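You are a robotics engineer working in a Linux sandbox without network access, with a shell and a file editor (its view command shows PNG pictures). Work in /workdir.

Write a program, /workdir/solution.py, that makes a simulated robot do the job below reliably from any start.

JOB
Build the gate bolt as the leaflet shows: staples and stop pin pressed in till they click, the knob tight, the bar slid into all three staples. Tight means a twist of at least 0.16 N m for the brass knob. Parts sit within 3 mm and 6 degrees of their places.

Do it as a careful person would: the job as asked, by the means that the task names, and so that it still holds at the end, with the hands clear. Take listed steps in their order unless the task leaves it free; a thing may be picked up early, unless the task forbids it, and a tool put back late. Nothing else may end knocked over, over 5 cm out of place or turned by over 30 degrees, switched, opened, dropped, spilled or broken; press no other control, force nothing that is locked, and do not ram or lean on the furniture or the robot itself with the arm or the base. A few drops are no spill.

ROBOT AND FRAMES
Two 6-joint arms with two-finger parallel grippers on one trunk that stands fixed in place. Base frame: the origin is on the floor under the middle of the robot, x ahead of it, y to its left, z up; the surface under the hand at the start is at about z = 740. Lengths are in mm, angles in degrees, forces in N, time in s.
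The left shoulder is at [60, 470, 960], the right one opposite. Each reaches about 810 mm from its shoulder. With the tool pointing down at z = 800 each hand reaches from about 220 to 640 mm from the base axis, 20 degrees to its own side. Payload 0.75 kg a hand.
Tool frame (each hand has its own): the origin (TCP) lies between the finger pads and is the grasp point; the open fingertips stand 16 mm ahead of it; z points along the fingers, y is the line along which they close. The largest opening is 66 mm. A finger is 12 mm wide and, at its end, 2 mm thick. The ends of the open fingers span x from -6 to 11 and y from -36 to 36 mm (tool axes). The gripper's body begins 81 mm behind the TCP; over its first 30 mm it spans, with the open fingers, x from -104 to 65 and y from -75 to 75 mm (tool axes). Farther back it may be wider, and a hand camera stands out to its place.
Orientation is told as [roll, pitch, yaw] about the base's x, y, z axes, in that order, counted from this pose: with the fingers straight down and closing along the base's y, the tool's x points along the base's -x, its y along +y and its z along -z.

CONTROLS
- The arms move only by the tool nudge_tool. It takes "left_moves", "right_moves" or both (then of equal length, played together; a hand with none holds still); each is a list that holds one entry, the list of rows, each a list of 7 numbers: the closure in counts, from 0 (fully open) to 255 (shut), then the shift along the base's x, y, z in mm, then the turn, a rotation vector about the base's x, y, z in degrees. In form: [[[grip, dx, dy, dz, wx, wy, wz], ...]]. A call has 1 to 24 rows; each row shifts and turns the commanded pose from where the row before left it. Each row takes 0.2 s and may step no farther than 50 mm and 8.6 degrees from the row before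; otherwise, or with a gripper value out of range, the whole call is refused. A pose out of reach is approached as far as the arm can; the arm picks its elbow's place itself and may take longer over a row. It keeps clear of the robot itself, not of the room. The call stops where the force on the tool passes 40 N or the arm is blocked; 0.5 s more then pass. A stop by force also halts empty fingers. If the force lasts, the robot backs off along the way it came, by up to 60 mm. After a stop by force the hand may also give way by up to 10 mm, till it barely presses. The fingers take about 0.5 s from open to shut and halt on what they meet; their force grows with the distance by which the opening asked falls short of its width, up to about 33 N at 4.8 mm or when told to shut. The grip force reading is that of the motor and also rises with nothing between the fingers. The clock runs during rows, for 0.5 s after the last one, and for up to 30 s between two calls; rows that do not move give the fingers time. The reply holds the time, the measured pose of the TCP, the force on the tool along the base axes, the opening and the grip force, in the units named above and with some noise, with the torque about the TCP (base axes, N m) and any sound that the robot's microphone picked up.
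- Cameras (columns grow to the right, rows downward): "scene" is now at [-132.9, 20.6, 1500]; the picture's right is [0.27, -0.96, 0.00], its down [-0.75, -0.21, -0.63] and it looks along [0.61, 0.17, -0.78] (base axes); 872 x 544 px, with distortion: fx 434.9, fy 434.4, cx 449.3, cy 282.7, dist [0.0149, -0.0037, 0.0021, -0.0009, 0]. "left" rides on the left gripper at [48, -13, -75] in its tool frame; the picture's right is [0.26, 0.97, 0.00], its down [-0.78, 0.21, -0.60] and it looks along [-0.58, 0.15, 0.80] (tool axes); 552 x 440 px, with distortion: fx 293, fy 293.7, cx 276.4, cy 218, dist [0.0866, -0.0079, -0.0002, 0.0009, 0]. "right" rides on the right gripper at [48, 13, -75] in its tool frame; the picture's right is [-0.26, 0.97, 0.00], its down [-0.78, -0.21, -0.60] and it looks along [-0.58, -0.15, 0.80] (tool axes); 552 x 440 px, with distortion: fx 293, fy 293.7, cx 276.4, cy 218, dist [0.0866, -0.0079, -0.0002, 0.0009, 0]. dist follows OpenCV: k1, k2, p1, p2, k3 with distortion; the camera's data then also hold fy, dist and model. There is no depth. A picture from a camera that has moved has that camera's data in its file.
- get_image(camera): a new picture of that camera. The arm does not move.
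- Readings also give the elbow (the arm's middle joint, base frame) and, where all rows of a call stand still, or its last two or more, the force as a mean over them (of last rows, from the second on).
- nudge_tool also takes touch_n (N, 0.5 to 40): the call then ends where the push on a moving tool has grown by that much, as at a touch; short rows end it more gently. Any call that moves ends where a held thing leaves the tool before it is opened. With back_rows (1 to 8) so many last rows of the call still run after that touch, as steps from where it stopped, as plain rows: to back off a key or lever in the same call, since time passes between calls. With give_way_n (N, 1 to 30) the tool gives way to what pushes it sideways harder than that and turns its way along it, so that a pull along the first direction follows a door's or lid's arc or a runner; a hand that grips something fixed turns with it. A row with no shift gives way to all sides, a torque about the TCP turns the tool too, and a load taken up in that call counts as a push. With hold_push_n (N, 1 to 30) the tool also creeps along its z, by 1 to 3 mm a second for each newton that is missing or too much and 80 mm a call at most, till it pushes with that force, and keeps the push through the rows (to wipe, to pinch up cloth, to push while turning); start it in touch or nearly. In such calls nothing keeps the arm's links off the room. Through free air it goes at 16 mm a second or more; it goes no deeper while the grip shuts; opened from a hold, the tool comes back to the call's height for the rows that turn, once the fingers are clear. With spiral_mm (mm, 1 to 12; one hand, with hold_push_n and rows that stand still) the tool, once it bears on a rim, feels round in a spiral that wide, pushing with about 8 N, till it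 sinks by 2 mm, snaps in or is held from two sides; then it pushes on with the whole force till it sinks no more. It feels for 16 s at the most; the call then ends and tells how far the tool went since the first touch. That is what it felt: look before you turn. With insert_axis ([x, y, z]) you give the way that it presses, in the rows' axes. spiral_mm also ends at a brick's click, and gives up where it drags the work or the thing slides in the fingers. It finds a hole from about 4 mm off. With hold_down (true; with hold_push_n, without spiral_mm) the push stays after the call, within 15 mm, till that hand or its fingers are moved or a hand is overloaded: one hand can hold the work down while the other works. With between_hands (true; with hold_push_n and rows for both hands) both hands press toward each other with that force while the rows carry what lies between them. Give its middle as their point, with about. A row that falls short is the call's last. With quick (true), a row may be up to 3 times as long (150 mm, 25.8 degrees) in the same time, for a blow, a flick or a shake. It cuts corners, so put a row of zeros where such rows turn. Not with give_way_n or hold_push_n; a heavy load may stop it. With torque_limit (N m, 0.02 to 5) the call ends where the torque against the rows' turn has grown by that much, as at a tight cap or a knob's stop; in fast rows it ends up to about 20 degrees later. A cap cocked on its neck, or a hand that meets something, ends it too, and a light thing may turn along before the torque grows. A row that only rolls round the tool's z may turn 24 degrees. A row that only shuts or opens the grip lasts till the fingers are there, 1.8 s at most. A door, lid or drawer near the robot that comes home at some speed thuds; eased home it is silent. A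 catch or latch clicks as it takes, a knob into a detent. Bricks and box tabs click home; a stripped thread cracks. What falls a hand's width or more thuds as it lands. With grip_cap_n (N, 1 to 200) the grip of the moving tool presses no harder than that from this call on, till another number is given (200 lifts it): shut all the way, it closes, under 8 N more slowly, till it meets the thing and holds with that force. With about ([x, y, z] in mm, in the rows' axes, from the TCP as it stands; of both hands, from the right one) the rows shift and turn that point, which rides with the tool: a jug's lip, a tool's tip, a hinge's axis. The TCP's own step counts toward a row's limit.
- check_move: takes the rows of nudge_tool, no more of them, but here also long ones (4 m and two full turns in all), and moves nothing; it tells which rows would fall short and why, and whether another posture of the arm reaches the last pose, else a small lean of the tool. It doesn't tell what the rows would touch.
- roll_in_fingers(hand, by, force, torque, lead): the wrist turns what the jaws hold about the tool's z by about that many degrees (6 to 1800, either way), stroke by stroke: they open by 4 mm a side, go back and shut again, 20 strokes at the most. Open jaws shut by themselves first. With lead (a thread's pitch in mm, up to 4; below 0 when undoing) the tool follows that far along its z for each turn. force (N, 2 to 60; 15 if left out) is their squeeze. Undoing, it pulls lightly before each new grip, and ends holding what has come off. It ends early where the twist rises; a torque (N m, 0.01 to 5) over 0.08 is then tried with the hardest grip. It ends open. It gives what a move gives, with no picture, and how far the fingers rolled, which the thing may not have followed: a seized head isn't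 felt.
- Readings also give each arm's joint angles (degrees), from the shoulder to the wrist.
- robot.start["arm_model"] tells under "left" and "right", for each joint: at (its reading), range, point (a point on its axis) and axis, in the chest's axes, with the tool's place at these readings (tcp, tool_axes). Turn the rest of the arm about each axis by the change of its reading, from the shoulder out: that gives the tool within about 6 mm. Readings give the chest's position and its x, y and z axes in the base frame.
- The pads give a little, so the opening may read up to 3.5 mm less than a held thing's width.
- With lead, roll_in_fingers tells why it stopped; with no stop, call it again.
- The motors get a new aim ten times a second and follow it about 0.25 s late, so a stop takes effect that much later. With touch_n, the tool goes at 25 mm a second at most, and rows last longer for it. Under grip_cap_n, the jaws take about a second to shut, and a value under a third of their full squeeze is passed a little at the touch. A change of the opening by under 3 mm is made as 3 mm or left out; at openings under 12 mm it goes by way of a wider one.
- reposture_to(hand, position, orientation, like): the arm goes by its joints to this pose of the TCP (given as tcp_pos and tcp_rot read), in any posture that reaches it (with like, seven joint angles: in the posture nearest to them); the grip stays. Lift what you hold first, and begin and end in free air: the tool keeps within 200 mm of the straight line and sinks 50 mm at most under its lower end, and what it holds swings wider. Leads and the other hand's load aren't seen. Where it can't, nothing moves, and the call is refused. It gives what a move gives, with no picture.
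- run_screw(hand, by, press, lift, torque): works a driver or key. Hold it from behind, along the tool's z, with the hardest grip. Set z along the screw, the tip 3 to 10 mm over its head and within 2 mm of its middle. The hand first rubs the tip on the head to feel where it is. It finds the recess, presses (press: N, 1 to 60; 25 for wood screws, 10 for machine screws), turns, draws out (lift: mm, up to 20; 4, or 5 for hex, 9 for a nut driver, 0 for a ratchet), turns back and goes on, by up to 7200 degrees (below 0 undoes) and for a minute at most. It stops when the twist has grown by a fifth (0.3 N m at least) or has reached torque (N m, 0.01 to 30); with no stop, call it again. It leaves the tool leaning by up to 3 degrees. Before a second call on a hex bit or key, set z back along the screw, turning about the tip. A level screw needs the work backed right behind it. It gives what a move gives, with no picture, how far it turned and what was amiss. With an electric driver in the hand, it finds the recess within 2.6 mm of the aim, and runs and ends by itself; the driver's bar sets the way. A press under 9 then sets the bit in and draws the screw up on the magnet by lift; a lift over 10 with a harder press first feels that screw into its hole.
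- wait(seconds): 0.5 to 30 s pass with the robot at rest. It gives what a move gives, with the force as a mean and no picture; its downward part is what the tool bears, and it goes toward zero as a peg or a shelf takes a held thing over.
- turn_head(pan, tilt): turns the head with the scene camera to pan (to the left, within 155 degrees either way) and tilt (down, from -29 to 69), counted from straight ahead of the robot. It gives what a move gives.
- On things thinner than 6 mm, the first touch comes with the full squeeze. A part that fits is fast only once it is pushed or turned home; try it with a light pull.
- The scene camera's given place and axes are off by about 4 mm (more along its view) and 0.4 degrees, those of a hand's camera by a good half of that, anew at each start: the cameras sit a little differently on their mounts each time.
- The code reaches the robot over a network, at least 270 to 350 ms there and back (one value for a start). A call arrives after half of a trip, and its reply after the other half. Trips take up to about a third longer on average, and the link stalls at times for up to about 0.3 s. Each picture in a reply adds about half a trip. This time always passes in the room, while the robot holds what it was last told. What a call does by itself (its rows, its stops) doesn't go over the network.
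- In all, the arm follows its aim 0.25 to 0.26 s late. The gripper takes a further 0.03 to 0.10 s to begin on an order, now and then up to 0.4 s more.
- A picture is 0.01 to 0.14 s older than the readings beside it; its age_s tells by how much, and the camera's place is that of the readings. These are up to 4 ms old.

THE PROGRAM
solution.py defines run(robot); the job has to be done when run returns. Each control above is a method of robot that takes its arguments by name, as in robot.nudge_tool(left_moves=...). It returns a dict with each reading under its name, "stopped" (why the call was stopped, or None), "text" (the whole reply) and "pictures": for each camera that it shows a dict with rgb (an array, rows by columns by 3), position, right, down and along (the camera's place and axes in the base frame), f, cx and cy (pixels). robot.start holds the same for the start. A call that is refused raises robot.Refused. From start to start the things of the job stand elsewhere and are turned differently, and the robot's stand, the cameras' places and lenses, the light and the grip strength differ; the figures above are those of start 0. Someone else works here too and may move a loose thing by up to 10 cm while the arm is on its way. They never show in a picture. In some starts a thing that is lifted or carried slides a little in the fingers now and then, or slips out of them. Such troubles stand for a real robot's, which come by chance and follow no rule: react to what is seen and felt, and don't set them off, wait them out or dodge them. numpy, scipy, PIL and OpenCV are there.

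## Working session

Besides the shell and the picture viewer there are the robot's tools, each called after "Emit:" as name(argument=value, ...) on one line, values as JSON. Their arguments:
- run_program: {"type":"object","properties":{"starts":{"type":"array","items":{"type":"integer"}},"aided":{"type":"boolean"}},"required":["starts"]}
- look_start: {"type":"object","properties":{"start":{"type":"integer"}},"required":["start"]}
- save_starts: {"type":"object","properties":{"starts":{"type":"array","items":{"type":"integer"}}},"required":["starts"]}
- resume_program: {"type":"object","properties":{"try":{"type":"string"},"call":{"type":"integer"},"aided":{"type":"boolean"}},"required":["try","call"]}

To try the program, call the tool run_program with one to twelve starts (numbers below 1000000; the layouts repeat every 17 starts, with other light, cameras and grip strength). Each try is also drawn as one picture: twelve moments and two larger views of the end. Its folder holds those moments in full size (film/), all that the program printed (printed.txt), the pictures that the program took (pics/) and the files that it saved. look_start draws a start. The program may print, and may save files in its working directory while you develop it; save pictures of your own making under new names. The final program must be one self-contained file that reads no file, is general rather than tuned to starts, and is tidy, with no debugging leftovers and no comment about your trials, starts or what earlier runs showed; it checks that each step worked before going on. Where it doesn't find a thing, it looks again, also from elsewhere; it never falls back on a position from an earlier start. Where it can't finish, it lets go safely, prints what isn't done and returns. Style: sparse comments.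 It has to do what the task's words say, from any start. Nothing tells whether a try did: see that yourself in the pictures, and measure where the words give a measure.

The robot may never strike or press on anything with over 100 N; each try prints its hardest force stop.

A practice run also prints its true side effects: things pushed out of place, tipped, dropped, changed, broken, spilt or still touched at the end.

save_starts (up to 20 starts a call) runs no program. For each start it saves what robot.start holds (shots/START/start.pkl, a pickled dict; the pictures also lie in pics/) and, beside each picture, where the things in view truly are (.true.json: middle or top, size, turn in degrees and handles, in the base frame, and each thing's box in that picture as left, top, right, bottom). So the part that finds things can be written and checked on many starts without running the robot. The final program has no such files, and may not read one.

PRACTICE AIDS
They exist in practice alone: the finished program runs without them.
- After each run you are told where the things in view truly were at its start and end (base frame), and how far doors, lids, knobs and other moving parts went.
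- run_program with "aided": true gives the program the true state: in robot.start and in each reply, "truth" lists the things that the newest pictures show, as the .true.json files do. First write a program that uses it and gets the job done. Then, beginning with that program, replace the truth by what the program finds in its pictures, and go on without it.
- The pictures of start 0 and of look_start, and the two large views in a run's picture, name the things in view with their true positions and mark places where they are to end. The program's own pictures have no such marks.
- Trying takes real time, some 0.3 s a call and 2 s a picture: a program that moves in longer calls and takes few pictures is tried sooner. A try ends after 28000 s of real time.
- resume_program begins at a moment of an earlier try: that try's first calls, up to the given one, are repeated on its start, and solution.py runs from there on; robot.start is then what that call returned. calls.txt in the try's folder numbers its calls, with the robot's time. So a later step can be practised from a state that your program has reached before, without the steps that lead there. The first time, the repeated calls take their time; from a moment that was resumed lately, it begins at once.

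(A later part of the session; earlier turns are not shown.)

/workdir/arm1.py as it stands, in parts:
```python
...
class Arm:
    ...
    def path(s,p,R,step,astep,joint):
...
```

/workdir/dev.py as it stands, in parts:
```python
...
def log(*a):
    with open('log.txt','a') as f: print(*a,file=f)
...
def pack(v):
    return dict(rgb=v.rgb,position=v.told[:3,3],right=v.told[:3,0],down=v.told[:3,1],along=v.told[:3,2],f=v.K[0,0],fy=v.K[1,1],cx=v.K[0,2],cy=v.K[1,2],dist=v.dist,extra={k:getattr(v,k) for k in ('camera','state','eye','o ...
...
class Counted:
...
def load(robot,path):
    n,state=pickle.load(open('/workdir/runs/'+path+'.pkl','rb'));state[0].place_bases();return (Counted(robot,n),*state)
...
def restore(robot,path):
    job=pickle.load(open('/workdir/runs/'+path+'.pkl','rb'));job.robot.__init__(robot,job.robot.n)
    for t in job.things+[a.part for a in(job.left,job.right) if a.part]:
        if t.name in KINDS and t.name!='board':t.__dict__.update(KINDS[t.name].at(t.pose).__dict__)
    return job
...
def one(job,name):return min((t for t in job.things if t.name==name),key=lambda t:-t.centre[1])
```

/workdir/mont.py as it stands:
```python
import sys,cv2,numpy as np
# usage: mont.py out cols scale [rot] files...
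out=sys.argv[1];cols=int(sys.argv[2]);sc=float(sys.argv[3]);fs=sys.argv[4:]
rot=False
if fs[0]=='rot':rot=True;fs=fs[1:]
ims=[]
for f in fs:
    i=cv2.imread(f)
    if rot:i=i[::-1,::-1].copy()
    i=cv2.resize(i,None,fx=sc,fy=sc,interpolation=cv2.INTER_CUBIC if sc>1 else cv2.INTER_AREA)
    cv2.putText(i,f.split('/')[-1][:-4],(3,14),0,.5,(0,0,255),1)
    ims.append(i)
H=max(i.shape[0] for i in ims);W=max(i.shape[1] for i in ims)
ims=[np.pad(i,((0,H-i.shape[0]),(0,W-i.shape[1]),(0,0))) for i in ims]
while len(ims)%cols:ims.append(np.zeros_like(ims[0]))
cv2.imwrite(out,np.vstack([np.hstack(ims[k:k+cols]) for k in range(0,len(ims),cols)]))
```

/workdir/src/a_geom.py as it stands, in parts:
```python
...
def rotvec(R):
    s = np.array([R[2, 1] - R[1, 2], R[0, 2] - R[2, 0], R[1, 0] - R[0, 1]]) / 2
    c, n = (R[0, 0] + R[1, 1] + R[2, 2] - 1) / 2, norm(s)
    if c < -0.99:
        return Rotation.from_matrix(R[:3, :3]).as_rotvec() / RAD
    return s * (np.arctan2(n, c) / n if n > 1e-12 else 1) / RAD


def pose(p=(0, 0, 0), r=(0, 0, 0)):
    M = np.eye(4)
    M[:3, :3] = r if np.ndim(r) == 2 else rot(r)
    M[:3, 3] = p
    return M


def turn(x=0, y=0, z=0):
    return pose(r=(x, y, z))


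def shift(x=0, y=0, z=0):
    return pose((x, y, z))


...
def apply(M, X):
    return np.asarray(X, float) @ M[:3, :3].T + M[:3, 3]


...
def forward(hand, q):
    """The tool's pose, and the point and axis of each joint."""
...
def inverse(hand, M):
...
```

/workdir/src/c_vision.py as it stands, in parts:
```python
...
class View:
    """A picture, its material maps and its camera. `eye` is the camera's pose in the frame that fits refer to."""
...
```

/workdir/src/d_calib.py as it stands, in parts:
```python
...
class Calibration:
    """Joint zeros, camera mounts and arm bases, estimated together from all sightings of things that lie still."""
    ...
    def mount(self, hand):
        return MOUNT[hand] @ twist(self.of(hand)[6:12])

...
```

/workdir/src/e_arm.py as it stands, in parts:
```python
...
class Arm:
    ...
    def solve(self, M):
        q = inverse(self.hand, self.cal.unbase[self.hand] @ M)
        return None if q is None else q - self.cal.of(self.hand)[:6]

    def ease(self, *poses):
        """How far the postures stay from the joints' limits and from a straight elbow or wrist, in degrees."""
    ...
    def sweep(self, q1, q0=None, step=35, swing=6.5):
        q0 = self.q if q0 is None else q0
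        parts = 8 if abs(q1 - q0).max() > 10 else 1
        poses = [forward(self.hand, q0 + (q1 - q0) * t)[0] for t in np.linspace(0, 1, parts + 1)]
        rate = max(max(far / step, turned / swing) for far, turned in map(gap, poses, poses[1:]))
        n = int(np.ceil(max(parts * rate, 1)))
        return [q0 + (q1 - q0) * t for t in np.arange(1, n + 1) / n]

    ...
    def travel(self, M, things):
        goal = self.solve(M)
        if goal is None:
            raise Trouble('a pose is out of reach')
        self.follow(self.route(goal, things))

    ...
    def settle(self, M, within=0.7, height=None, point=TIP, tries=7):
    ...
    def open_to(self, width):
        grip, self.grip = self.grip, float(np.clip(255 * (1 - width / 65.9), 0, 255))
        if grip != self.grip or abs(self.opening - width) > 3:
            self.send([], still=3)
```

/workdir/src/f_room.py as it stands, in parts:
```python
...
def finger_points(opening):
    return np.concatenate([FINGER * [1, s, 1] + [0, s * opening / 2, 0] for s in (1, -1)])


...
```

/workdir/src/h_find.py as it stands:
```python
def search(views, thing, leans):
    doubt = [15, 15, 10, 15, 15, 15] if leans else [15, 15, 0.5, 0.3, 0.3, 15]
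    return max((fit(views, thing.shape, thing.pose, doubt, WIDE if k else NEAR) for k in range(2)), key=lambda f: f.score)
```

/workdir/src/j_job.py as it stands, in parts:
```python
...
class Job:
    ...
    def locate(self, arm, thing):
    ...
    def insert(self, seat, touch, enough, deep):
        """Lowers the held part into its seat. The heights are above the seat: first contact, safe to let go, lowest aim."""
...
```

Emit:
resume_program(try="014_start0", call=111, aided=true)

```text
start 0: the program crashed; ended at 351 s after 59 calls; force stops 0; side effects: none; picture: runs/018_start0/film.png
truly, at the start (base frame, mm): oak show board middle [558.0, 98.0, 758.0], turned -86.0 degrees; back plate middle [403.0, 539.0, 753.0], turned 66.0 degrees; keeper plate middle [351.0, 354.0, 757.0], turned 44.0 degrees; slide bar middle [515.0, 417.0, 754.0], turned -168.0 degrees; guide staple middle [357.0, 183.0, 747.0], turned 163.0 degrees; guide staple middle [573.0, -258.0, 747.0], turned 4.0 degrees; guide staple middle [314.0, 8.0, 747.0], turned -56.0 degrees; brass knob middle [302.0, -158.0, 753.0], turned -145.0 degrees; stop pin middle [343.0, -347.0, 748.0], turned -60.0 degrees; staple rack middle [370.0, -180.0, 752.0], turned -90.0 degrees; plate rest middle [381.0, 389.0, 747.0], turned -72.0 degrees
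truly, at the end (base frame, mm): oak show board middle [514.0, 141.0, 758.0], turned -97.0 degrees; back plate middle [515.0, 150.0, 770.0], turned -97.0 degrees; keeper plate middle [502.0, 39.0, 770.0], turned -97.0 degrees; slide bar middle [515.0, 417.0, 754.0], turned -168.0 degrees; guide staple middle [357.0, 183.0, 747.0], turned 163.0 degrees; guide staple middle [573.0, -258.0, 747.0], turned 4.0 degrees; guide staple middle [314.0, 8.0, 747.0], turned -56.0 degrees; brass knob middle [302.0, -158.0, 753.0], turned -145.0 degrees; stop pin middle [343.0, -347.0, 748.0], turned -60.0 degrees
Traceback (most recent call last):
  File "solution.py", line 12, in run
    p=one(job,'staple');seat=job.fetch(p,[shift(x,0,5)@turn(z=d) for d in(0,180)]);job.insert(seat,16,12,7);job.release(a);a.rise(25,15)
                             ~~~~~~~~~^^^^^^^^^^^^^^^^^^^^^^^^^^^^^^^^^^^^^^^^^^^^
  File "/workdir/dev.py", line 99, in g
    r=f(self,*a,**k);return r
  File "/workdir/src/j_job.py", line 177, in fetch
    self.pick(self.left, part, plan[0])
    ~~~~~~~~~^^^^^^^^^^^^^^^^^^^^^^^^^^
  File "/workdir/dev.py", line 99, in g
    r=f(self,*a,**k);return r
  File "/workdir/src/j_job.py", line 90, in pick
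    raise Trouble(f'the fingers did not get down beside the {part.name}')
dev.Trouble: the fingers did not get down beside the staple
```

```bash
cd /workdir && cat runs/018_start0/log.txt | cut -c1-220
```

```text
111 > fetch back plate[403 539 753] (@[-10.   0.   0.],@[-10.   0.   0.])
    111-111 park right => None  
    111-111 open_to 66 => None o=63.0 
    111-112 travel @[411.8 516.5 855. ] (board[515 142 759],back plate[403 539 753],bar[515 417 754],staple[357 183 747]) => None q[   7.   17.  111.  -27.   65. -105.] t245.3 
    113-113 park right => None  
    113-113 open_to 66 => None o=65.9 
    113-114 travel @[385.8 550.9 855.7] (board[515 142 759],back plate[403 539 753],bar[515 417 754],staple[357 183 747]) => None q[ -12.    8.  121.   -3.   50. -102.] t248.8 
  111-115 locate left back plate[402 539 753] => None  
      fit[9] s=0.71 n=532 d= [-1.2 -0.  -0.4 -7.5 -2.5  0.8]
  115-115 plan_mount back plate[402 539 753] (@[-10.   0.   0.],@[-10.   0.   0.]) => (grip(z[ 0.  0. -1.],o66,w1.00),@[-10.   0.   0.])  
  115 > pick left back plate[402 539 753] grip(z[ 0.  0. -1.],o66,w1.00)
    115-115 park right => None  
    115-115 open_to 65.90 => None o=65.9 
    115-117 travel @[402.4 544.4 804.8] (board[515 142 759],back plate[402 539 753],bar[515 417 754],staple[357 183 747]) => None q[-17.  19. 119.  11.  46.  39.] t257.6 
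    118-118 confirm View back plate[402 539 753] => None  
        fit[9] s=0.89 n=284 d= [ 0.4 -0.  -0.1 -0.   0.  -0. ]
    118-121 settle @[402.8 544.4 776.7] 1.50 3 => True miss [-1.3 -0.6 -1.8 -0.   0.7 -0.3] F[0.3, -0.6, 0.6] 
    121-124 settle @[402.8 544.4 766.7] 1.00 0.70 => True miss [-0.4  0.2 -0.5 -0.   0.2 -0. ] F[2.7, 1.5, -2.1] 
    124-125 open_to 0 => None o=53.8 
  115-126 pick => None  
111-126 fetch => @[-10.   0.   0.]  
126 > insert @[-10.   0.   0.] 8.60 1.50 0
  126-128 travel @[515.7 148.3 822.1] (board[515 142 759],bar[515 417 754],staple[357 183 747],staple[ 573 -258  747]) => None q[ 37.  52.  56.  -3.  70. -63.] t281.2 
  128-130 settle @[515.7 148.3 804.1] 2 3 => True miss [-0.6  0.3 -0.3  0.2 -0.2  0. ] F[8.3, -6.5, -3.2] 
  130-131 sight => None  
      fit[9] s=0.87 n=280 d= [-0.  -0.6  0.2 -0.1 -0.1 -0. ]
      fit[23] s=0.98 n=174 d= [-0.3 -0.8  0.   0.   0.   0.1]
  131-138 settle @[515.5 148.  796.9] 0.70 1.50 [ 2.8  0.  17.4] => False miss [ 0.1 -0.5 -0.4  0.1 -0.  -0.1] F[-4.1, 3.0, -3.5] 
  138-145 lower @[515.5 148.  785.3] [ 2.8  0.  17.4] => 0.34 miss [ 0.1 -0.6 -0.4  0.5 -0.3  0. ] F[-3.1, 2.4, -3.5] 
126-145 insert => None  
145-146 open_to 62.80 => None o=63.7 
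TRUTH [('oak show board', [514.0, 141.0, 758.0], -97.0, 0, [740.0, 777.0]), ('back plate', [515.0, 150.0, 770.0], -97.0, 0, [768.0, 773.0])]
=== ck back 148
148 > fetch staple[357 183 747] (@[-55.   0.   5.],@[-55.   0.   5.])
    148-148 park right => None  
    148-149 open_to 66 => None o=63.7 
    149-150 travel @[375.8 167.9 849. ] (board[515 141 759],bar[515 417 754],staple[357 183 747],staple[ 573 -258  747]) => None q[ 44.  41.  71.   0.  92. -52.] t316.7 
  148-151 locate left staple[360 183 747] => None  
      fit[5] s=0.40 n=103 d= [ 3.   0.2 -0.   0.  -0.   3.6]
  151-151 plan_mount staple[360 183 747] (@[-55.   0.   5.],@[-55.   0.   5.]) => (grip(z[ 0.77  0.   -0.64],o48,w1.00),@[-55.   0.   5.])  
  151 > pick left staple[360 183 747] grip(z[ 0.77  0.   -0.64],o48,w1.00)
    151-151 park right => None  
    151-152 open_to 48 => None o=47.7 
    152-154 travel @[339.5 188.  795.2] (board[515 141 759],bar[515 417 754],staple[360 183 747],staple[ 573 -258  747]) => None q[ 59.  13. 136. -90.  23. -56.] t325.9 
    155-155 confirm View staple[359 182 747] => None  
        fit[5] s=0.30 n=113 d= [-0.5 -1.3  0.  -0.   0.  -0.7]
    155-162 settle @[339.1 186.9 767.2] 1.50 3 => False miss [ 120.3 -114.9  -46.5  -14.3  -28.8   -0.8] F[-1.3, -0.2, -5.7] 
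    162-170 settle @[339.1 186.9 757.2] 1.00 0.70 => False miss [ 106.4 -295.5 -429.4  -56.6  -23.9  -31.2] F[3.8, -1.3, 2.8] 
  151-170 pick => !! the fingers did not get down beside the staple  
148-170 fetch => !! the fingers did not get down beside the staple  
```

```bash
cd /workdir && sed -n '150,166p' runs/018_start0/calls.txt | cut -c1-700; ls runs/018_start0 runs/018_start0/film; python mont.py v/a.png 2 0.8 runs/018_start0/f0151_locate0.jpg runs/018_start0/f0155_confirm0.jpg
```

```text
150 316.7 s nudge_tool
151 317.0 s get_image
152 318.9 s nudge_tool
153 324.7 s nudge_tool
154 325.9 s nudge_tool
155 326.3 s get_image
156 327.6 s nudge_tool
157 328.7 s nudge_tool
158 329.8 s nudge_tool
159 330.9 s nudge_tool
160 331.9 s nudge_tool
161 333.0 s nudge_tool
162 335.9 s nudge_tool
163 337.4 s nudge_tool
164 338.5 s nudge_tool
165 339.6 s nudge_tool
166 341.0 s nudge_tool
runs/018_start0:
calls.txt
ck_back.pkl
f0115_locate0.jpg
f0115_locate1.jpg
f0118_confirm0.jpg
f0131_sight0.jpg
f0151_locate0.jpg
f0155_confirm0.jpg
film
film.png
log.txt
pics
printed.txt
solution.py
v0115_locate.pkl
v0118_confirm.pkl
v0131_sight.pkl
v0151_locate.pkl
v0155_confirm.pkl

runs/018_start0/film:
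00_240s.png
01_255s.png
02_255s.png
03_269s.png
04_285s.png
05_300s.png
06_300s.png
07_313s.png
08_330s.png
09_349s.png
10_349s.png
11_351s.png
```

View /workdir/runs/018_start0/film.png

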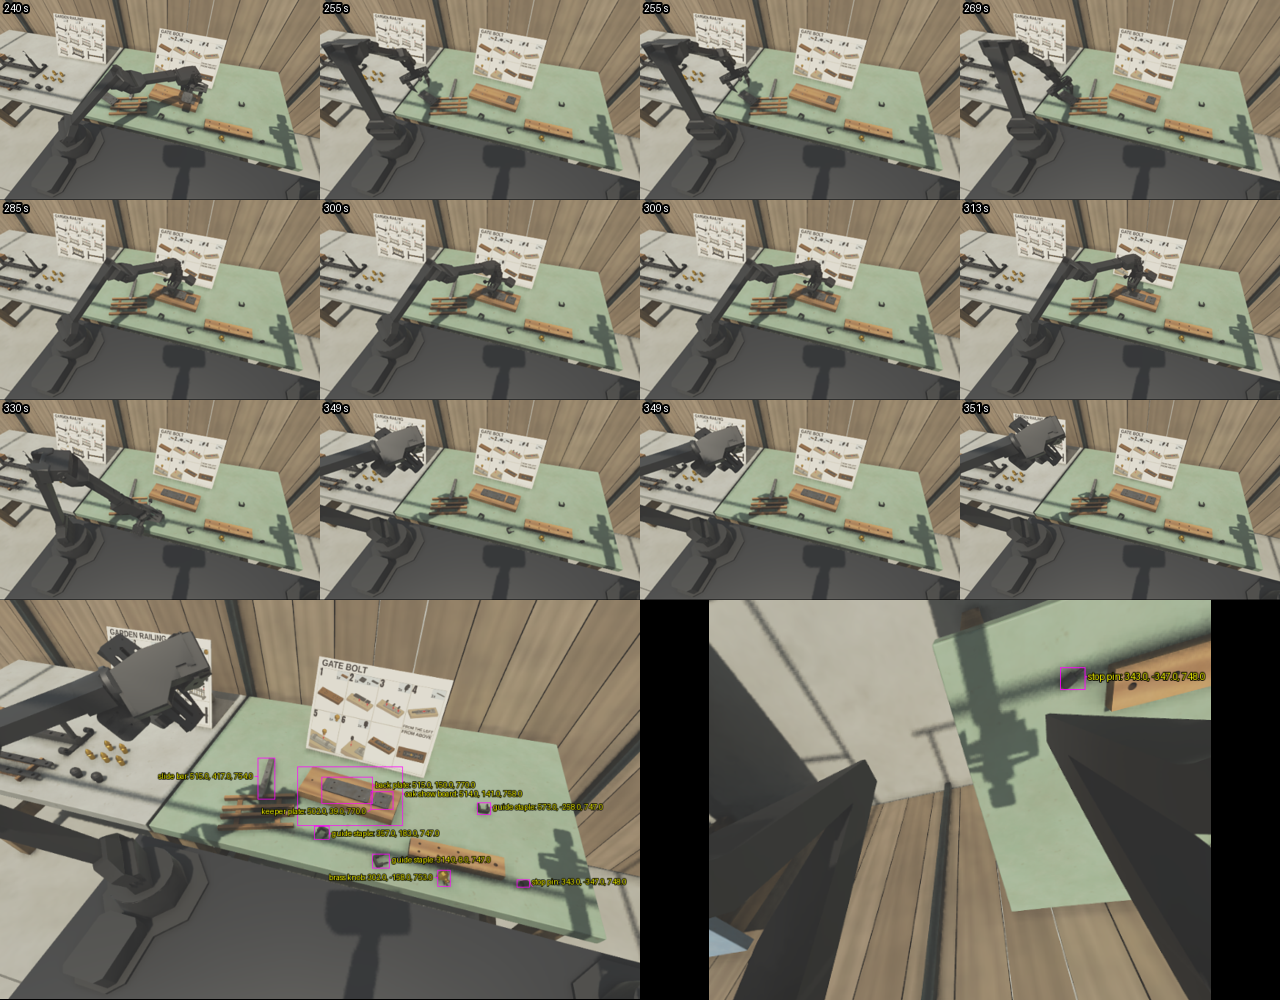

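```bash
cd /workdir && cat >> dev.py <<'E'
_send=Arm.send
def _s(a,aims,*ar,**k):
    r=_send(a,aims,*ar,**k)
    if TR.get('verbose') or abs(a.aim-a.q).max()>4:log('       send',a.robot.n,len(aims),'aim',a.aim.round(1),'q',a.q.round(1),'raw',a.reply[a.hand+'_joint angles'],[l for l in a.reply['text'].split('\n') if not l.startswith(('left_','right_','chest','head','t:'))])
    return r
Arm.send=_s
E
cat > solution.py <<'E'
import sys;sys.path.insert(0,'/workdir')
from dev import *
def run(robot):
    job=restore(robot,'018_start0/ck_back');a=job.left;TR['verbose']=1
    p=one(job,'staple');job.locate(a,p);G=p.pose@p.mount[0].pose
    a.open_to(48);a.travel(shift(z=38)@G,job.things);log(a.solve(G));a.settle(shift(z=10)@G,1.5,3,tries=3)
E
```

```text
(no output)
```

Emit:
resume_program(try="018_start0", call=148)

```text
start 0: the program ran to its end; ended at 329 s after 9 calls; force stops 0; side effects: none; picture: runs/019_start0/film.png
truly, at the start (base frame, mm): oak show board middle [558.0, 98.0, 758.0], turned -86.0 degrees; back plate middle [403.0, 539.0, 753.0], turned 66.0 degrees; keeper plate middle [351.0, 354.0, 757.0], turned 44.0 degrees; slide bar middle [515.0, 417.0, 754.0], turned -168.0 degrees; guide staple middle [357.0, 183.0, 747.0], turned 163.0 degrees; guide staple middle [573.0, -258.0, 747.0], turned 4.0 degrees; guide staple middle [314.0, 8.0, 747.0], turned -56.0 degrees; brass knob middle [302.0, -158.0, 753.0], turned -145.0 degrees; stop pin middle [343.0, -347.0, 748.0], turned -60.0 degrees; staple rack middle [370.0, -180.0, 752.0], turned -90.0 degrees; plate rest middle [381.0, 389.0, 747.0], turned -72.0 degrees
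truly, at the end (base frame, mm): oak show board middle [514.0, 141.0, 758.0], turned -97.0 degrees; back plate middle [515.0, 150.0, 770.0], turned -97.0 degrees; keeper plate middle [502.0, 39.0, 770.0], turned -97.0 degrees; slide bar middle [515.0, 417.0, 754.0], turned -168.0 degrees; guide staple middle [357.0, 183.0, 747.0], turned 163.0 degrees; guide staple middle [573.0, -258.0, 747.0], turned 4.0 degrees; guide staple middle [314.0, 8.0, 747.0], turned -56.0 degrees; brass knob middle [302.0, -158.0, 753.0], turned -145.0 degrees; stop pin middle [343.0, -347.0, 748.0], turned -60.0 degrees; plate rest middle [382.0, 389.0, 747.0], turned -72.0 degrees; staple rack middle [370.0, -180.0, 752.0], turned -90.0 degrees; leaflet middle [770.0, 124.0, 873.0], turned -96.0 degrees
```

```bash
cd /workdir && cat runs/019_start0/log.txt | cut -c1-420
```

```text
  148-148 park right => None  
       send 149 0 aim [ 35.4  48.8  58.2   1.1  70.2 -64.8] q [ 36.1  50.1  55.1  -1.2  73.6 -62.7] raw [36.1, 50.2, 0.0, 54.9, -1.2, 73.8, -62.7] ["left joints allow a turn about the tool's z of: [110.0, -230.0]"]
  148-149 open_to 66 => None o=63.7 
       send 150 8 aim [ 43.2  40.   74.6   2.3  88.1 -53.3] q [ 44.2  41.   71.2   0.5  91.7 -51.8] raw [44.2, 41.1, 0.0, 71.1, 0.4, 91.8, -51.8] ["left joints allow a turn about the tool's z of: [120.0, -220.0]"]
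  149-150 travel @[375.8 167.9 849. ] (board[515 141 759],bar[515 417 754],staple[357 183 747],staple[ 573 -258  747]) => None q[ 44.  41.  71.   0.  92. -52.] t316.7 
148-151 locate left staple[362 183 747] => None  
    fit[5] s=0.38 n=101 d= [ 5.  -0.2 -0.   0.   0.   7.3]
       send 152 0 aim [ 43.2  40.   74.6   2.3  88.1 -53.3] q [ 44.2  41.   71.3   0.4  92.  -51.7] raw [44.2, 41.1, 0.0, 71.1, 0.4, 92.1, -51.8] ["left joints allow a turn about the tool's z of: [120.0, -220.0]"]
151-152 open_to 48 => None o=47.7 
       send 154 28 aim [ 59.6  20.8 134.5 -92.6  25.1 -47.5] q [ 59.5  14.4 134.9 -84.2  25.4 -57.4] raw [59.5, 14.5, 0.0, 134.8, -84.1, 25.4, -57.6] ["left hand out of reach, approached as far as the arm can: row 1 (row 1: the arm would meet the robot's body; short by 20.0 mm and 1.0 degrees)", "left joints allow a turn about the tool's z of: [110.0, -230.0]"]
152-154 travel @[341.3 186.2 795.2] (board[515 141 759],bar[515 417 754],staple[362 183 747],staple[ 573 -258  747]) => None q[ 59.  14. 135. -84.  25. -57.] t326.1 
[  60.63   29.33  130.34 -105.91   29.64  -32.76]
       send 155 10 aim [  60.8   33.7  130.2 -111.5   29.   -26.1] q [ 59.5  14.4 134.9 -84.   25.3 -57.7] raw [59.5, 14.5, 0.0, 134.9, -84.1, 25.4, -57.6] ["left hand out of reach, approached as far as the arm can: row 1 (row 1: the arm would meet the robot's body; short by 11.0 mm and 0.0 degrees)", "left joints allow a turn about the tool's z of: [110.0, -230.0]"]
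       send 156 10 aim [  62.    46.6  125.9 -130.6   33.    -4.5] q [ 59.5  14.4 134.9 -84.   25.3 -57.7] raw [59.5, 14.5, 0.0, 134.9, -84.0, 25.4, -57.6] ["left hand out of reach, approached as far as the arm can: row 1 (row 1: the arm would meet the robot's body; short by 12.0 mm and 1.0 degrees)", "left joints allow a turn about the tool's z of: [110.0, -230.0]"]
       send 157 10 aim [  63.1   59.6  121.6 -149.7   36.9   17.1] q [ 59.6  14.5 134.9 -83.8  25.4 -57.8] raw [59.5, 14.5, 0.0, 134.9, -84.0, 25.4, -57.6] ["left hand out of reach, approached as far as the arm can: row 1 (row 1: the arm would meet the robot's body; short by 14.0 mm and 1.0 degrees)", "left joints allow a turn about the tool's z of: [110.0, -230.0]"]
154-157 settle @[341.3 186.2 767.2] 1.50 3 => False miss [ 15.1 -16.2 -48.4   0.3  -3.6   0.4] F[0.4, 0.9, 1.2] 
```

```bash
cd /workdir && cat > solution.py <<'E'
import sys;sys.path.insert(0,'/workdir')
from dev import *
import re
def run(robot):
    robot=Counted(robot);cal=Calibration();a=Arm(robot,'left',cal);rng=np.random.default_rng(0);out=[]
    Arm(robot,'right',cal).travel(PARKED['right'],[]);a.travel(shift(400,150,900)@DOWN,[]);A=forward('left',a.aim)[0]
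    log(robot.check_move(left_moves=[[[0,0,0,-50,0,0,0],[0,-200,0,-50,0,0,0]]]))
    while len(out)<200:
        az=rng.uniform(-180,180);tilt=rng.choice([0,20,40,40,50])
        R=turn(z=az)@turn(y=rng.choice([-1,1])*tilt)@DOWN
        M=shift(440,rng.uniform(-50,620),rng.choice([758,765,790,830,870]))@R
        if a.ease(M,shift(-90)@M,shift(-190)@M)<0:continue
        qs=a.sweep(a.solve(M),a.aim,400,60)
        if len(qs)>4:continue
        P=[A]+[forward('left',q)[0] for q in qs]+[shift(-10*k)@M for k in range(1,21)]
        rows=[[0,*map(float,b[:3,3]-c[:3,3]),*map(float,rotvec(b[:3,:3]@c[:3,:3].T))] for c,b in zip(P,P[1:])]
        try:t=robot.check_move(left_moves=[rows])['text']
        except robot.Refused as e:log('ref',e);continue
        out.append((P,len(qs),t))
        if len(out)<12:log(t)
    pickle.dump(out,open('probe.pkl','wb'))
E
```

```text
(no output)
```

Emit:
run_program(starts=[0])

```text
start 0: the program ran to its end; ended at 78 s after 203 calls; force stops 0; side effects: none; picture: runs/020_start0/film.png
truly, at the start (base frame, mm): oak show board middle [558.0, 98.0, 758.0], turned -86.0 degrees; back plate middle [403.0, 539.0, 753.0], turned 66.0 degrees; keeper plate middle [351.0, 354.0, 757.0], turned 44.0 degrees; slide bar middle [515.0, 417.0, 754.0], turned -168.0 degrees; guide staple middle [357.0, 183.0, 747.0], turned 163.0 degrees; guide staple middle [573.0, -258.0, 747.0], turned 4.0 degrees; guide staple middle [314.0, 8.0, 747.0], turned -56.0 degrees; brass knob middle [302.0, -158.0, 753.0], turned -145.0 degrees; stop pin middle [343.0, -347.0, 748.0], turned -60.0 degrees; staple rack middle [370.0, -180.0, 752.0], turned -90.0 degrees; plate rest middle [381.0, 389.0, 747.0], turned -72.0 degrees
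truly, at the end (base frame, mm): oak show board middle [558.0, 98.0, 758.0], turned -86.0 degrees; back plate middle [403.0, 539.0, 753.0], turned 66.0 degrees; keeper plate middle [351.0, 354.0, 757.0], turned 44.0 degrees; slide bar middle [515.0, 417.0, 754.0], turned -168.0 degrees; guide staple middle [357.0, 183.0, 747.0], turned 163.0 degrees; guide staple middle [573.0, -258.0, 747.0], turned 4.0 degrees; guide staple middle [314.0, 8.0, 747.0], turned -56.0 degrees; brass knob middle [302.0, -158.0, 753.0], turned -145.0 degrees; stop pin middle [343.0, -347.0, 748.0], turned -60.0 degrees; plate rest middle [381.0, 389.0, 747.0], turned -72.0 degrees; staple rack middle [370.0, -180.0, 752.0], turned -90.0 degrees; leaflet middle [770.0, 124.0, 873.0], turned -96.0 degrees
```

```bash
cd /workdir && cat runs/020_start0/log.txt | cut -c1-700
```

```text
0-1 travel @[ 250. -480. 1050.] () => None q[ -4. -33. 120.   1.  92.  -4.] t4.3 
1-2 travel @[400. 150. 900.] () => None q[43. 26. 86.  0. 69. 43.] t7.2 
{'stopped': None, 'text': 'every row is in reach', 'every row is in reach': '', 'pictures': {}}
every row is in reach
every row is in reach
every row is in reach
every row is in reach
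every row is in reach
every row is in reach
left hand would fall short: row 19, 20, 21, 22 (row 19: the arm would meet the robot's body; short by 5.0 mm and 0.0 degrees; no clear posture reaches the last pose from here; it does with the tool turned by [-8.0, 21.0, -20.0] degrees about the base axes)
left hand would fall short: row 19, 20, 21, 22 (row 19: the arm would meet the robot's body; short by 12.0 mm and 0.0 degrees; no clear posture reaches the last pose from here)
left hand would fall short: row 14, 15, 16, 17, 18, 19, 20, 21, 22, 23 (row 14: the arm would meet the robot's body; short by 6.0 mm and 0.0 degrees; no clear posture reaches the last pose from here)
every row is in reach
every row is in reach
```

```bash
cd /workdir && cat > /tmp/p.py <<'E'
import sys;sys.path.insert(0,'/workdir')
from dev import *
import re
out=pickle.load(open('/workdir/runs/020_start0/probe.pkl','rb'))
good=[];bad=[]
for P,n,t in out:
    m=re.search(r'\(row (\d+): ([^;]*); short by ([\d.]+)',t)
    if not m:good.append(P[-1]);continue
    k=int(m.group(1))
    if 'body' not in m.group(2):print('other',m.group(2),inverse('left',P[k]));continue
    if k<=n+1:print('early',t[:100]);continue
    good.append(P[k-1]);bad.append(P[k])
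print(len(good),len(bad))
def d(M,x,z):
    X=apply(M,np.r_[BODY,finger_points(66)]);o=np.c_[X[:,0]-x,X[:,2]-z];return (norm(np.maximum(o,0),axis=1)+np.minimum(o.max(1),0)).min()
for x in (170,185,200,215):
  for z in (800,815,830,845,860):
    b=np.array([d(M,x,z) for M in bad]);g=np.array([d(M,x,z) for M in good]);print(x,z,np.percentile(b,(0,10,50,90,100)).round(),np.percentile(g,(0,5,20)).round())
for M in sorted(bad,key=lambda M:-d(M,200,830))[:12]:print(round(d(M,200,830)),M[:3,3].round(),M[:3,2],M[:3,0],inverse('left',M).round())
E
python /tmp/p.py
```

```text
200 52
170 800 [-6.  1. 10. 31. 49.] [ 4. 11. 18.]
170 815 [-6. -3.  5. 19. 38.] [-4.  7. 14.]
170 830 [-15.  -6.   1.   9.  32.] [-10.   2.   8.]
170 845 [-22. -10.  -0.   7.  29.] [-12.  -5.   4.]
170 860 [-22. -13.  -4.   6.  14.] [-27. -10.   1.]
185 800 [-21. -12.  -2.  18.  41.] [-11.  -1.   6.]
185 815 [-21. -14.  -6.  11.  34.] [-11.  -5.   1.]
185 830 [-21. -18. -11.   0.  19.] [-19.  -8.  -3.]
185 845 [-30. -21. -14.  -6.  15.] [-25. -13.  -7.]
185 860 [-37. -25. -15.  -8.  10.] [-27. -20. -11.]
200 800 [-28. -22.  -8.  12.  27.] [-21. -12.  -4.]
200 815 [-36. -27. -17.   3.  22.] [-26. -16.  -9.]
200 830 [-36. -29. -21.  -5.  19.] [-26. -20. -14.]
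200 845 [-36. -33. -26. -15.   4.] [-34. -23. -18.]
200 860 [-45. -36. -29. -21.  -1.] [-40. -28. -22.]
215 800 [-43. -28. -16.   6.  17.] [-33. -22. -16.]
215 815 [-43. -37. -23.  -3.   8.] [-36. -27. -19.]
215 830 [-51. -42. -32. -12.   7.] [-41. -31. -24.]
215 845 [-51. -44. -36. -20.   4.] [-41. -35. -29.]
215 860 [-51. -48. -41. -30. -11.] [-49. -38. -33.]
19 [260. 468. 765.] [-0. -0. -1.] [ 0.98  0.2  -0.  ] [   1.    8.  153.    0.   19. -168.]
12 [260. 521. 758.] [-0.  0. -1.] [ 0.94 -0.34 -0.  ] [-14.  11. 151.  -0.  18. 146.]
7 [250. 486. 790.] [-0. -0. -1.] [ 0.89  0.45 -0.  ] [  -5.    0.  154.    0.   26. -158.]
1 [250. 467. 830.] [ 0.24  0.6  -0.77] [-0.29 -0.71 -0.64] [ 41.   2. 155. -51.  52. 151.]
-3 [240. 459. 830.] [ 0.22  0.6  -0.77] [0.26 0.72 0.64] [ 44.   2. 155. -47.  53. -27.]
-4 [310. 122. 765.] [ 0.77  0.02 -0.64] [-0.64 -0.02 -0.77] [ 75.  38. 116. -80.  49. 145.]
-7 [310. -23. 765.] [ 0.76  0.1  -0.64] [-0.64 -0.08 -0.77] [ 79.  56.  71. -58.  64. 119.]
-13 [250. 311. 790.] [ 0.03 -0.77 -0.64] [ 0.03 -0.64  0.77] [  2.  21. 155.  91.  50.   5.]
-15 [260. 495. 790.] [ 0.24 -0.73 -0.64] [ 0.2  -0.61  0.77] [-48.  23. 146.  53.  56.  11.]
-15 [240. 592. 790.] [ 0.13 -0.32 -0.94] [ 0.36 -0.87  0.34] [-50.   9. 144.  28.  40.  38.]
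-15 [240. 515. 790.] [-0.01  0.34 -0.94] [ 0.02 -0.94 -0.34] [  7.   3. 156. -41.  31. 136.]
-15 [270. 410. 765.] [ 0.23  0.25 -0.94] [0.63 0.7  0.34] [ 34.  12. 153. -59.  23. -42.]
```

```bash
cd /workdir
mkdir -p data; cat > solution.py <<'E'
import sys;sys.path.insert(0,'/workdir')
from dev import *
def run(robot):
    robot=Counted(robot);cal=Calibration()
    for h in SIDE:Arm(robot,h,cal).travel(PARKED[h],[])
    robot.turn_head(pan=5,tilt=55)
    r=robot.get_image(camera='scene');v=View(r['pictures']['scene'])
    pickle.dump((pack(v),r['truth']),open('/workdir/data/scene_'+os.getcwd().split('start')[-1]+'.pkl','wb'))
E
```

```text
(no output)
```

Emit:
run_program(starts=[17,18,19,20,21,22,23,24,25], aided=true)

```text
start 17: the program ran to its end; ended at 10 s after 4 calls; force stops 0; side effects: none; picture: runs/021_start17/film.png
truly, at the start (base frame, mm): oak show board middle [558.0, 98.0, 758.0], turned -86.0 degrees; back plate middle [403.0, 539.0, 753.0], turned 66.0 degrees; keeper plate middle [351.0, 354.0, 757.0], turned 44.0 degrees; slide bar middle [515.0, 417.0, 754.0], turned -168.0 degrees; guide staple middle [357.0, 183.0, 747.0], turned 163.0 degrees; guide staple middle [573.0, -258.0, 747.0], turned 4.0 degrees; guide staple middle [314.0, 8.0, 747.0], turned -56.0 degrees; brass knob middle [302.0, -158.0, 753.0], turned -145.0 degrees; stop pin middle [343.0, -347.0, 748.0], turned -60.0 degrees; staple rack middle [370.0, -180.0, 752.0], turned -90.0 degrees; plate rest middle [381.0, 389.0, 747.0], turned -72.0 degrees; leaflet middle [770.0, 124.0, 873.0], turned -96.0 degrees
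truly, at the end (base frame, mm): oak show board middle [558.0, 98.0, 758.0], turned -86.0 degrees; back plate middle [403.0, 539.0, 753.0], turned 66.0 degrees; keeper plate middle [351.0, 354.0, 757.0], turned 44.0 degrees; slide bar middle [515.0, 417.0, 754.0], turned -168.0 degrees; guide staple middle [357.0, 183.0, 747.0], turned 163.0 degrees; guide staple middle [573.0, -258.0, 747.0], turned 4.0 degrees; guide staple middle [314.0, 8.0, 747.0], turned -56.0 degrees; brass knob middle [302.0, -158.0, 753.0], turned -145.0 degrees; stop pin middle [343.0, -347.0, 748.0], turned -60.0 degrees; plate rest middle [381.0, 389.0, 747.0], turned -72.0 degrees; staple rack middle [370.0, -180.0, 752.0], turned -90.0 degrees

start 18: the program ran to its end; ended at 11 s after 4 calls; force stops 0; side effects: none; picture: runs/021_start18/film.png
truly, at the start (base frame, mm): oak show board middle [617.0, 76.0, 758.0], turned 93.0 degrees; back plate middle [386.0, 53.0, 742.0], turned -88.0 degrees; keeper plate middle [338.0, 427.0, 752.0], turned 43.0 degrees; slide bar middle [601.0, 393.0, 746.0], turned 49.0 degrees; guide staple middle [394.0, -456.0, 747.0], turned -49.0 degrees; guide staple middle [475.0, -156.0, 747.0], turned 56.0 degrees; guide staple middle [481.0, -55.0, 747.0], turned 140.0 degrees; brass knob middle [312.0, -34.0, 753.0], turned -157.0 degrees; stop pin middle [321.0, -304.0, 748.0], turned 81.0 degrees; staple rack middle [370.0, -230.0, 752.0], turned -90.0 degrees; plate rest middle [398.0, 364.0, 747.0], turned -110.0 degrees
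truly, at the end (base frame, mm): oak show board middle [617.0, 76.0, 758.0], turned 93.0 degrees; back plate middle [386.0, 53.0, 742.0], turned -88.0 degrees; keeper plate middle [338.0, 427.0, 752.0], turned 43.0 degrees; slide bar middle [601.0, 393.0, 746.0], turned 49.0 degrees; guide staple middle [394.0, -456.0, 747.0], turned -49.0 degrees; guide staple middle [475.0, -156.0, 747.0], turned 56.0 degrees; guide staple middle [481.0, -55.0, 747.0], turned 140.0 degrees; brass knob middle [312.0, -34.0, 753.0], turned -157.0 degrees; stop pin middle [321.0, -304.0, 748.0], turned 81.0 degrees; plate rest middle [398.0, 364.0, 747.0], turned -110.0 degrees; staple rack middle [370.0, -230.0, 752.0], turned -90.0 degrees

start 19: the program ran to its end; ended at 10 s after 4 calls; force stops 0; side effects: none; picture: runs/021_start19/film.png
truly, at the start (base frame, mm): oak show board middle [556.0, -42.0, 758.0], turned -104.0 degrees; back plate middle [608.0, 263.0, 742.0], turned -127.0 degrees; keeper plate middle [461.0, 340.0, 756.0], turned 52.0 degrees; slide bar middle [367.0, 10.0, 746.0], turned -49.0 degrees; guide staple middle [619.0, -274.0, 747.0], turned 34.0 degrees; guide staple middle [373.0, -108.0, 747.0], turned -127.0 degrees; guide staple middle [302.0, -325.0, 747.0], turned 12.0 degrees; brass knob middle [316.0, -144.0, 753.0], turned 93.0 degrees; stop pin middle [576.0, -272.0, 748.0], turned -49.0 degrees; staple rack middle [370.0, -280.0, 752.0], turned -90.0 degrees; plate rest middle [381.0, 268.0, 747.0], turned -105.0 degrees
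truly, at the end (base frame, mm): oak show board middle [556.0, -42.0, 758.0], turned -104.0 degrees; back plate middle [608.0, 263.0, 742.0], turned -127.0 degrees; keeper plate middle [461.0, 340.0, 756.0], turned 52.0 degrees; slide bar middle [367.0, 10.0, 746.0], turned -49.0 degrees; guide staple middle [619.0, -274.0, 747.0], turned 34.0 degrees; guide staple middle [373.0, -108.0, 747.0], turned -127.0 degrees; guide staple middle [302.0, -325.0, 747.0], turned 12.0 degrees; brass knob middle [316.0, -144.0, 753.0], turned 93.0 degrees; stop pin middle [576.0, -272.0, 748.0], turned -49.0 degrees; staple rack middle [370.0, -280.0, 752.0], turned -90.0 degrees; plate rest middle [381.0, 268.0, 747.0], turned -105.0 degrees

start 20: the program ran to its end; ended at 11 s after 4 calls; force stops 0; side effects: none; picture: runs/021_start20/film.png
truly, at the start (base frame, mm): oak show board middle [587.0, 124.0, 758.0], turned -87.0 degrees; back plate middle [360.0, 586.0, 755.0], turned 135.0 degrees; keeper plate middle [626.0, 371.0, 742.0], turned -104.0 degrees; slide bar middle [358.0, 379.0, 760.0], turned -25.0 degrees; guide staple middle [445.0, 164.0, 747.0], turned -145.0 degrees; guide staple middle [305.0, -180.0, 747.0], turned -6.0 degrees; guide staple middle [409.0, 81.0, 747.0], turned -5.0 degrees; brass knob middle [304.0, 4.0, 753.0], turned -123.0 degrees; stop pin middle [403.0, -235.0, 748.0], turned -90.0 degrees; staple rack middle [370.0, -80.0, 752.0], turned -90.0 degrees; plate rest middle [373.0, 467.0, 747.0], turned -87.0 degrees
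truly, at the end (base frame, mm): oak show board middle [587.0, 124.0, 758.0], turned -87.0 degrees; back plate middle [360.0, 586.0, 755.0], turned 135.0 degrees; keeper plate middle [626.0, 371.0, 742.0], turned -104.0 degrees; slide bar middle [358.0, 379.0, 760.0], turned -25.0 degrees; guide staple middle [445.0, 164.0, 747.0], turned -145.0 degrees; guide staple middle [305.0, -180.0, 747.0], turned -6.0 degrees; guide staple middle [409.0, 81.0, 747.0], turned -5.0 degrees; brass knob middle [304.0, 4.0, 753.0], turned -123.0 degrees; stop pin middle [403.0, -235.0, 748.0], turned -90.0 degrees; plate rest middle [373.0, 467.0, 747.0], turned -87.0 degrees

start 21: the program ran to its end; ended at 10 s after 4 calls; force stops 0; side effects: none; picture: runs/021_start21/film.png
truly, at the start (base frame, mm): oak show board middle [515.0, 62.0, 758.0], turned -95.0 degrees; back plate middle [339.0, 459.0, 756.0], turned -156.0 degrees; keeper plate middle [289.0, 118.0, 742.0], turned 73.0 degrees; slide bar middle [501.0, 345.0, 746.0], turned -80.0 degrees; guide staple middle [536.0, -141.0, 747.0], turned 136.0 degrees; guide staple middle [362.0, 112.0, 747.0], turned -90.0 degrees; guide staple middle [447.0, -230.0, 747.0], turned 41.0 degrees; brass knob middle [269.0, -255.0, 753.0], turned -89.0 degrees; stop pin middle [271.0, 17.0, 748.0], turned 2.0 degrees; staple rack middle [320.0, -180.0, 752.0], turned -90.0 degrees; plate rest middle [345.0, 370.0, 747.0], turned -90.0 degrees; leaflet middle [724.0, 25.0, 873.0], turned -89.0 degrees
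truly, at the end (base frame, mm): oak show board middle [515.0, 62.0, 758.0], turned -95.0 degrees; back plate middle [339.0, 459.0, 756.0], turned -156.0 degrees; keeper plate middle [289.0, 118.0, 742.0], turned 73.0 degrees; slide bar middle [501.0, 345.0, 746.0], turned -80.0 degrees; guide staple middle [536.0, -141.0, 747.0], turned 136.0 degrees; guide staple middle [362.0, 112.0, 747.0], turned -90.0 degrees; guide staple middle [447.0, -230.0, 747.0], turned 41.0 degrees; brass knob middle [269.0, -255.0, 753.0], turned -89.0 degrees; stop pin middle [271.0, 17.0, 748.0], turned 2.0 degrees; plate rest middle [345.0, 370.0, 747.0], turned -90.0 degrees; staple rack middle [320.0, -180.0, 752.0], turned -90.0 degrees

start 22: the program ran to its end; ended at 11 s after 4 calls; force stops 0; side effects: none; picture: runs/021_start22/film.png
truly, at the start (base frame, mm): oak show board middle [561.0, 76.0, 758.0], turned -93.0 degrees; back plate middle [429.0, 516.0, 756.0], turned -12.0 degrees; keeper plate middle [331.0, 182.0, 742.0], turned -77.0 degrees; slide bar middle [439.0, 348.0, 756.0], turned 97.0 degrees; guide staple middle [328.0, 82.0, 747.0], turned 113.0 degrees; guide staple middle [445.0, 92.0, 747.0], turned 44.0 degrees; guide staple middle [552.0, -176.0, 747.0], turned -156.0 degrees; brass knob middle [304.0, -191.0, 753.0], turned -82.0 degrees; stop pin middle [435.0, -180.0, 748.0], turned 162.0 degrees; staple rack middle [370.0, -180.0, 752.0], turned -90.0 degrees; plate rest middle [432.0, 418.0, 747.0], turned -83.0 degrees
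truly, at the end (base frame, mm): oak show board middle [561.0, 76.0, 758.0], turned -93.0 degrees; back plate middle [429.0, 516.0, 756.0], turned -12.0 degrees; keeper plate middle [331.0, 182.0, 742.0], turned -77.0 degrees; slide bar middle [439.0, 348.0, 756.0], turned 97.0 degrees; guide staple middle [328.0, 82.0, 747.0], turned 113.0 degrees; guide staple middle [445.0, 92.0, 747.0], turned 44.0 degrees; guide staple middle [552.0, -176.0, 747.0], turned -156.0 degrees; brass knob middle [304.0, -191.0, 753.0], turned -82.0 degrees; stop pin middle [435.0, -180.0, 748.0], turned 162.0 degrees; plate rest middle [432.0, 418.0, 747.0], turned -83.0 degrees; staple rack middle [370.0, -180.0, 752.0], turned -90.0 degrees

start 23: the program ran to its end; ended at 11 s after 4 calls; force stops 0; side effects: none; picture: runs/021_start23/film.png
truly, at the start (base frame, mm): oak show board middle [547.0, -26.0, 758.0], turned 81.0 degrees; back plate middle [443.0, 372.0, 756.0], turned -45.0 degrees; keeper plate middle [417.0, 18.0, 742.0], turned 99.0 degrees; slide bar middle [365.0, 220.0, 746.0], turned 155.0 degrees; guide staple middle [312.0, 82.0, 747.0], turned -98.0 degrees; guide staple middle [386.0, 115.0, 747.0], turned -127.0 degrees; guide staple middle [414.0, -51.0, 747.0], turned -103.0 degrees; brass knob middle [304.0, 46.0, 753.0], turned -88.0 degrees; stop pin middle [353.0, -128.0, 748.0], turned 142.0 degrees; staple rack middle [307.0, -128.0, 752.0], turned -90.0 degrees
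truly, at the end (base frame, mm): oak show board middle [547.0, -26.0, 758.0], turned 81.0 degrees; back plate middle [443.0, 372.0, 756.0], turned -45.0 degrees; keeper plate middle [417.0, 18.0, 742.0], turned 99.0 degrees; slide bar middle [365.0, 220.0, 746.0], turned 155.0 degrees; guide staple middle [312.0, 82.0, 747.0], turned -98.0 degrees; guide staple middle [386.0, 115.0, 747.0], turned -127.0 degrees; guide staple middle [414.0, -51.0, 747.0], turned -103.0 degrees; brass knob middle [304.0, 46.0, 753.0], turned -88.0 degrees; stop pin middle [353.0, -128.0, 748.0], turned 142.0 degrees; plate rest middle [477.0, 377.0, 747.0], turned -65.0 degrees

start 24: the program ran to its end; ended at 10 s after 4 calls; force stops 0; side effects: none; picture: runs/021_start24/film.png
truly, at the start (base frame, mm): oak show board middle [542.0, -3.0, 758.0], turned -87.0 degrees; back plate middle [515.0, 388.0, 751.0], turned 169.0 degrees; keeper plate middle [430.0, 550.0, 742.0], turned 31.0 degrees; slide bar middle [353.0, 125.0, 746.0], turned 97.0 degrees; guide staple middle [470.0, -386.0, 747.0], turned 83.0 degrees; guide staple middle [302.0, -293.0, 747.0], turned 7.0 degrees; guide staple middle [552.0, -262.0, 747.0], turned 4.0 degrees; brass knob middle [330.0, -43.0, 753.0], turned -73.0 degrees; stop pin middle [325.0, -161.0, 748.0], turned -38.0 degrees; staple rack middle [370.0, -180.0, 752.0], turned -90.0 degrees; plate rest middle [402.0, 354.0, 747.0], turned -99.0 degrees
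truly, at the end (base frame, mm): oak show board middle [542.0, -3.0, 758.0], turned -87.0 degrees; back plate middle [515.0, 388.0, 751.0], turned 169.0 degrees; keeper plate middle [430.0, 550.0, 742.0], turned 31.0 degrees; slide bar middle [353.0, 125.0, 746.0], turned 97.0 degrees; guide staple middle [470.0, -386.0, 747.0], turned 83.0 degrees; guide staple middle [302.0, -293.0, 747.0], turned 7.0 degrees; guide staple middle [552.0, -262.0, 747.0], turned 4.0 degrees; brass knob middle [330.0, -43.0, 753.0], turned -73.0 degrees; stop pin middle [325.0, -161.0, 748.0], turned -38.0 degrees; plate rest middle [402.0, 354.0, 747.0], turned -99.0 degrees; staple rack middle [370.0, -180.0, 752.0], turned -90.0 degrees

start 25: the program ran to its end; ended at 10 s after 4 calls; force stops 0; side effects: none; picture: runs/021_start25/film.png
truly, at the start (base frame, mm): oak show board middle [529.0, 125.0, 758.0], turned 155.0 degrees; back plate middle [476.0, 468.0, 751.0], turned -167.0 degrees; keeper plate middle [467.0, 346.0, 752.0], turned 116.0 degrees; slide bar middle [299.0, 296.0, 746.0], turned -82.0 degrees; guide staple middle [310.0, 105.0, 747.0], turned -126.0 degrees; guide staple middle [533.0, -219.0, 747.0], turned 143.0 degrees; guide staple middle [523.0, -126.0, 747.0], turned 77.0 degrees; brass knob middle [321.0, -362.0, 753.0], turned -5.0 degrees; stop pin middle [504.0, -25.0, 748.0], turned 86.0 degrees; staple rack middle [370.0, -180.0, 752.0], turned -90.0 degrees; plate rest middle [380.0, 389.0, 747.0], turned -81.0 degrees
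truly, at the end (base frame, mm): oak show board middle [529.0, 125.0, 758.0], turned 155.0 degrees; back plate middle [476.0, 468.0, 751.0], turned -167.0 degrees; keeper plate middle [467.0, 346.0, 752.0], turned 116.0 degrees; slide bar middle [299.0, 296.0, 746.0], turned -82.0 degrees; guide staple middle [310.0, 105.0, 747.0], turned -126.0 degrees; guide staple middle [533.0, -219.0, 747.0], turned 143.0 degrees; guide staple middle [523.0, -126.0, 747.0], turned 77.0 degrees; brass knob middle [321.0, -362.0, 753.0], turned -5.0 degrees; stop pin middle [504.0, -25.0, 748.0], turned 86.0 degrees; plate rest middle [380.0, 389.0, 747.0], turned -81.0 degrees; staple rack middle [370.0, -180.0, 752.0], turned -90.0 degrees
```

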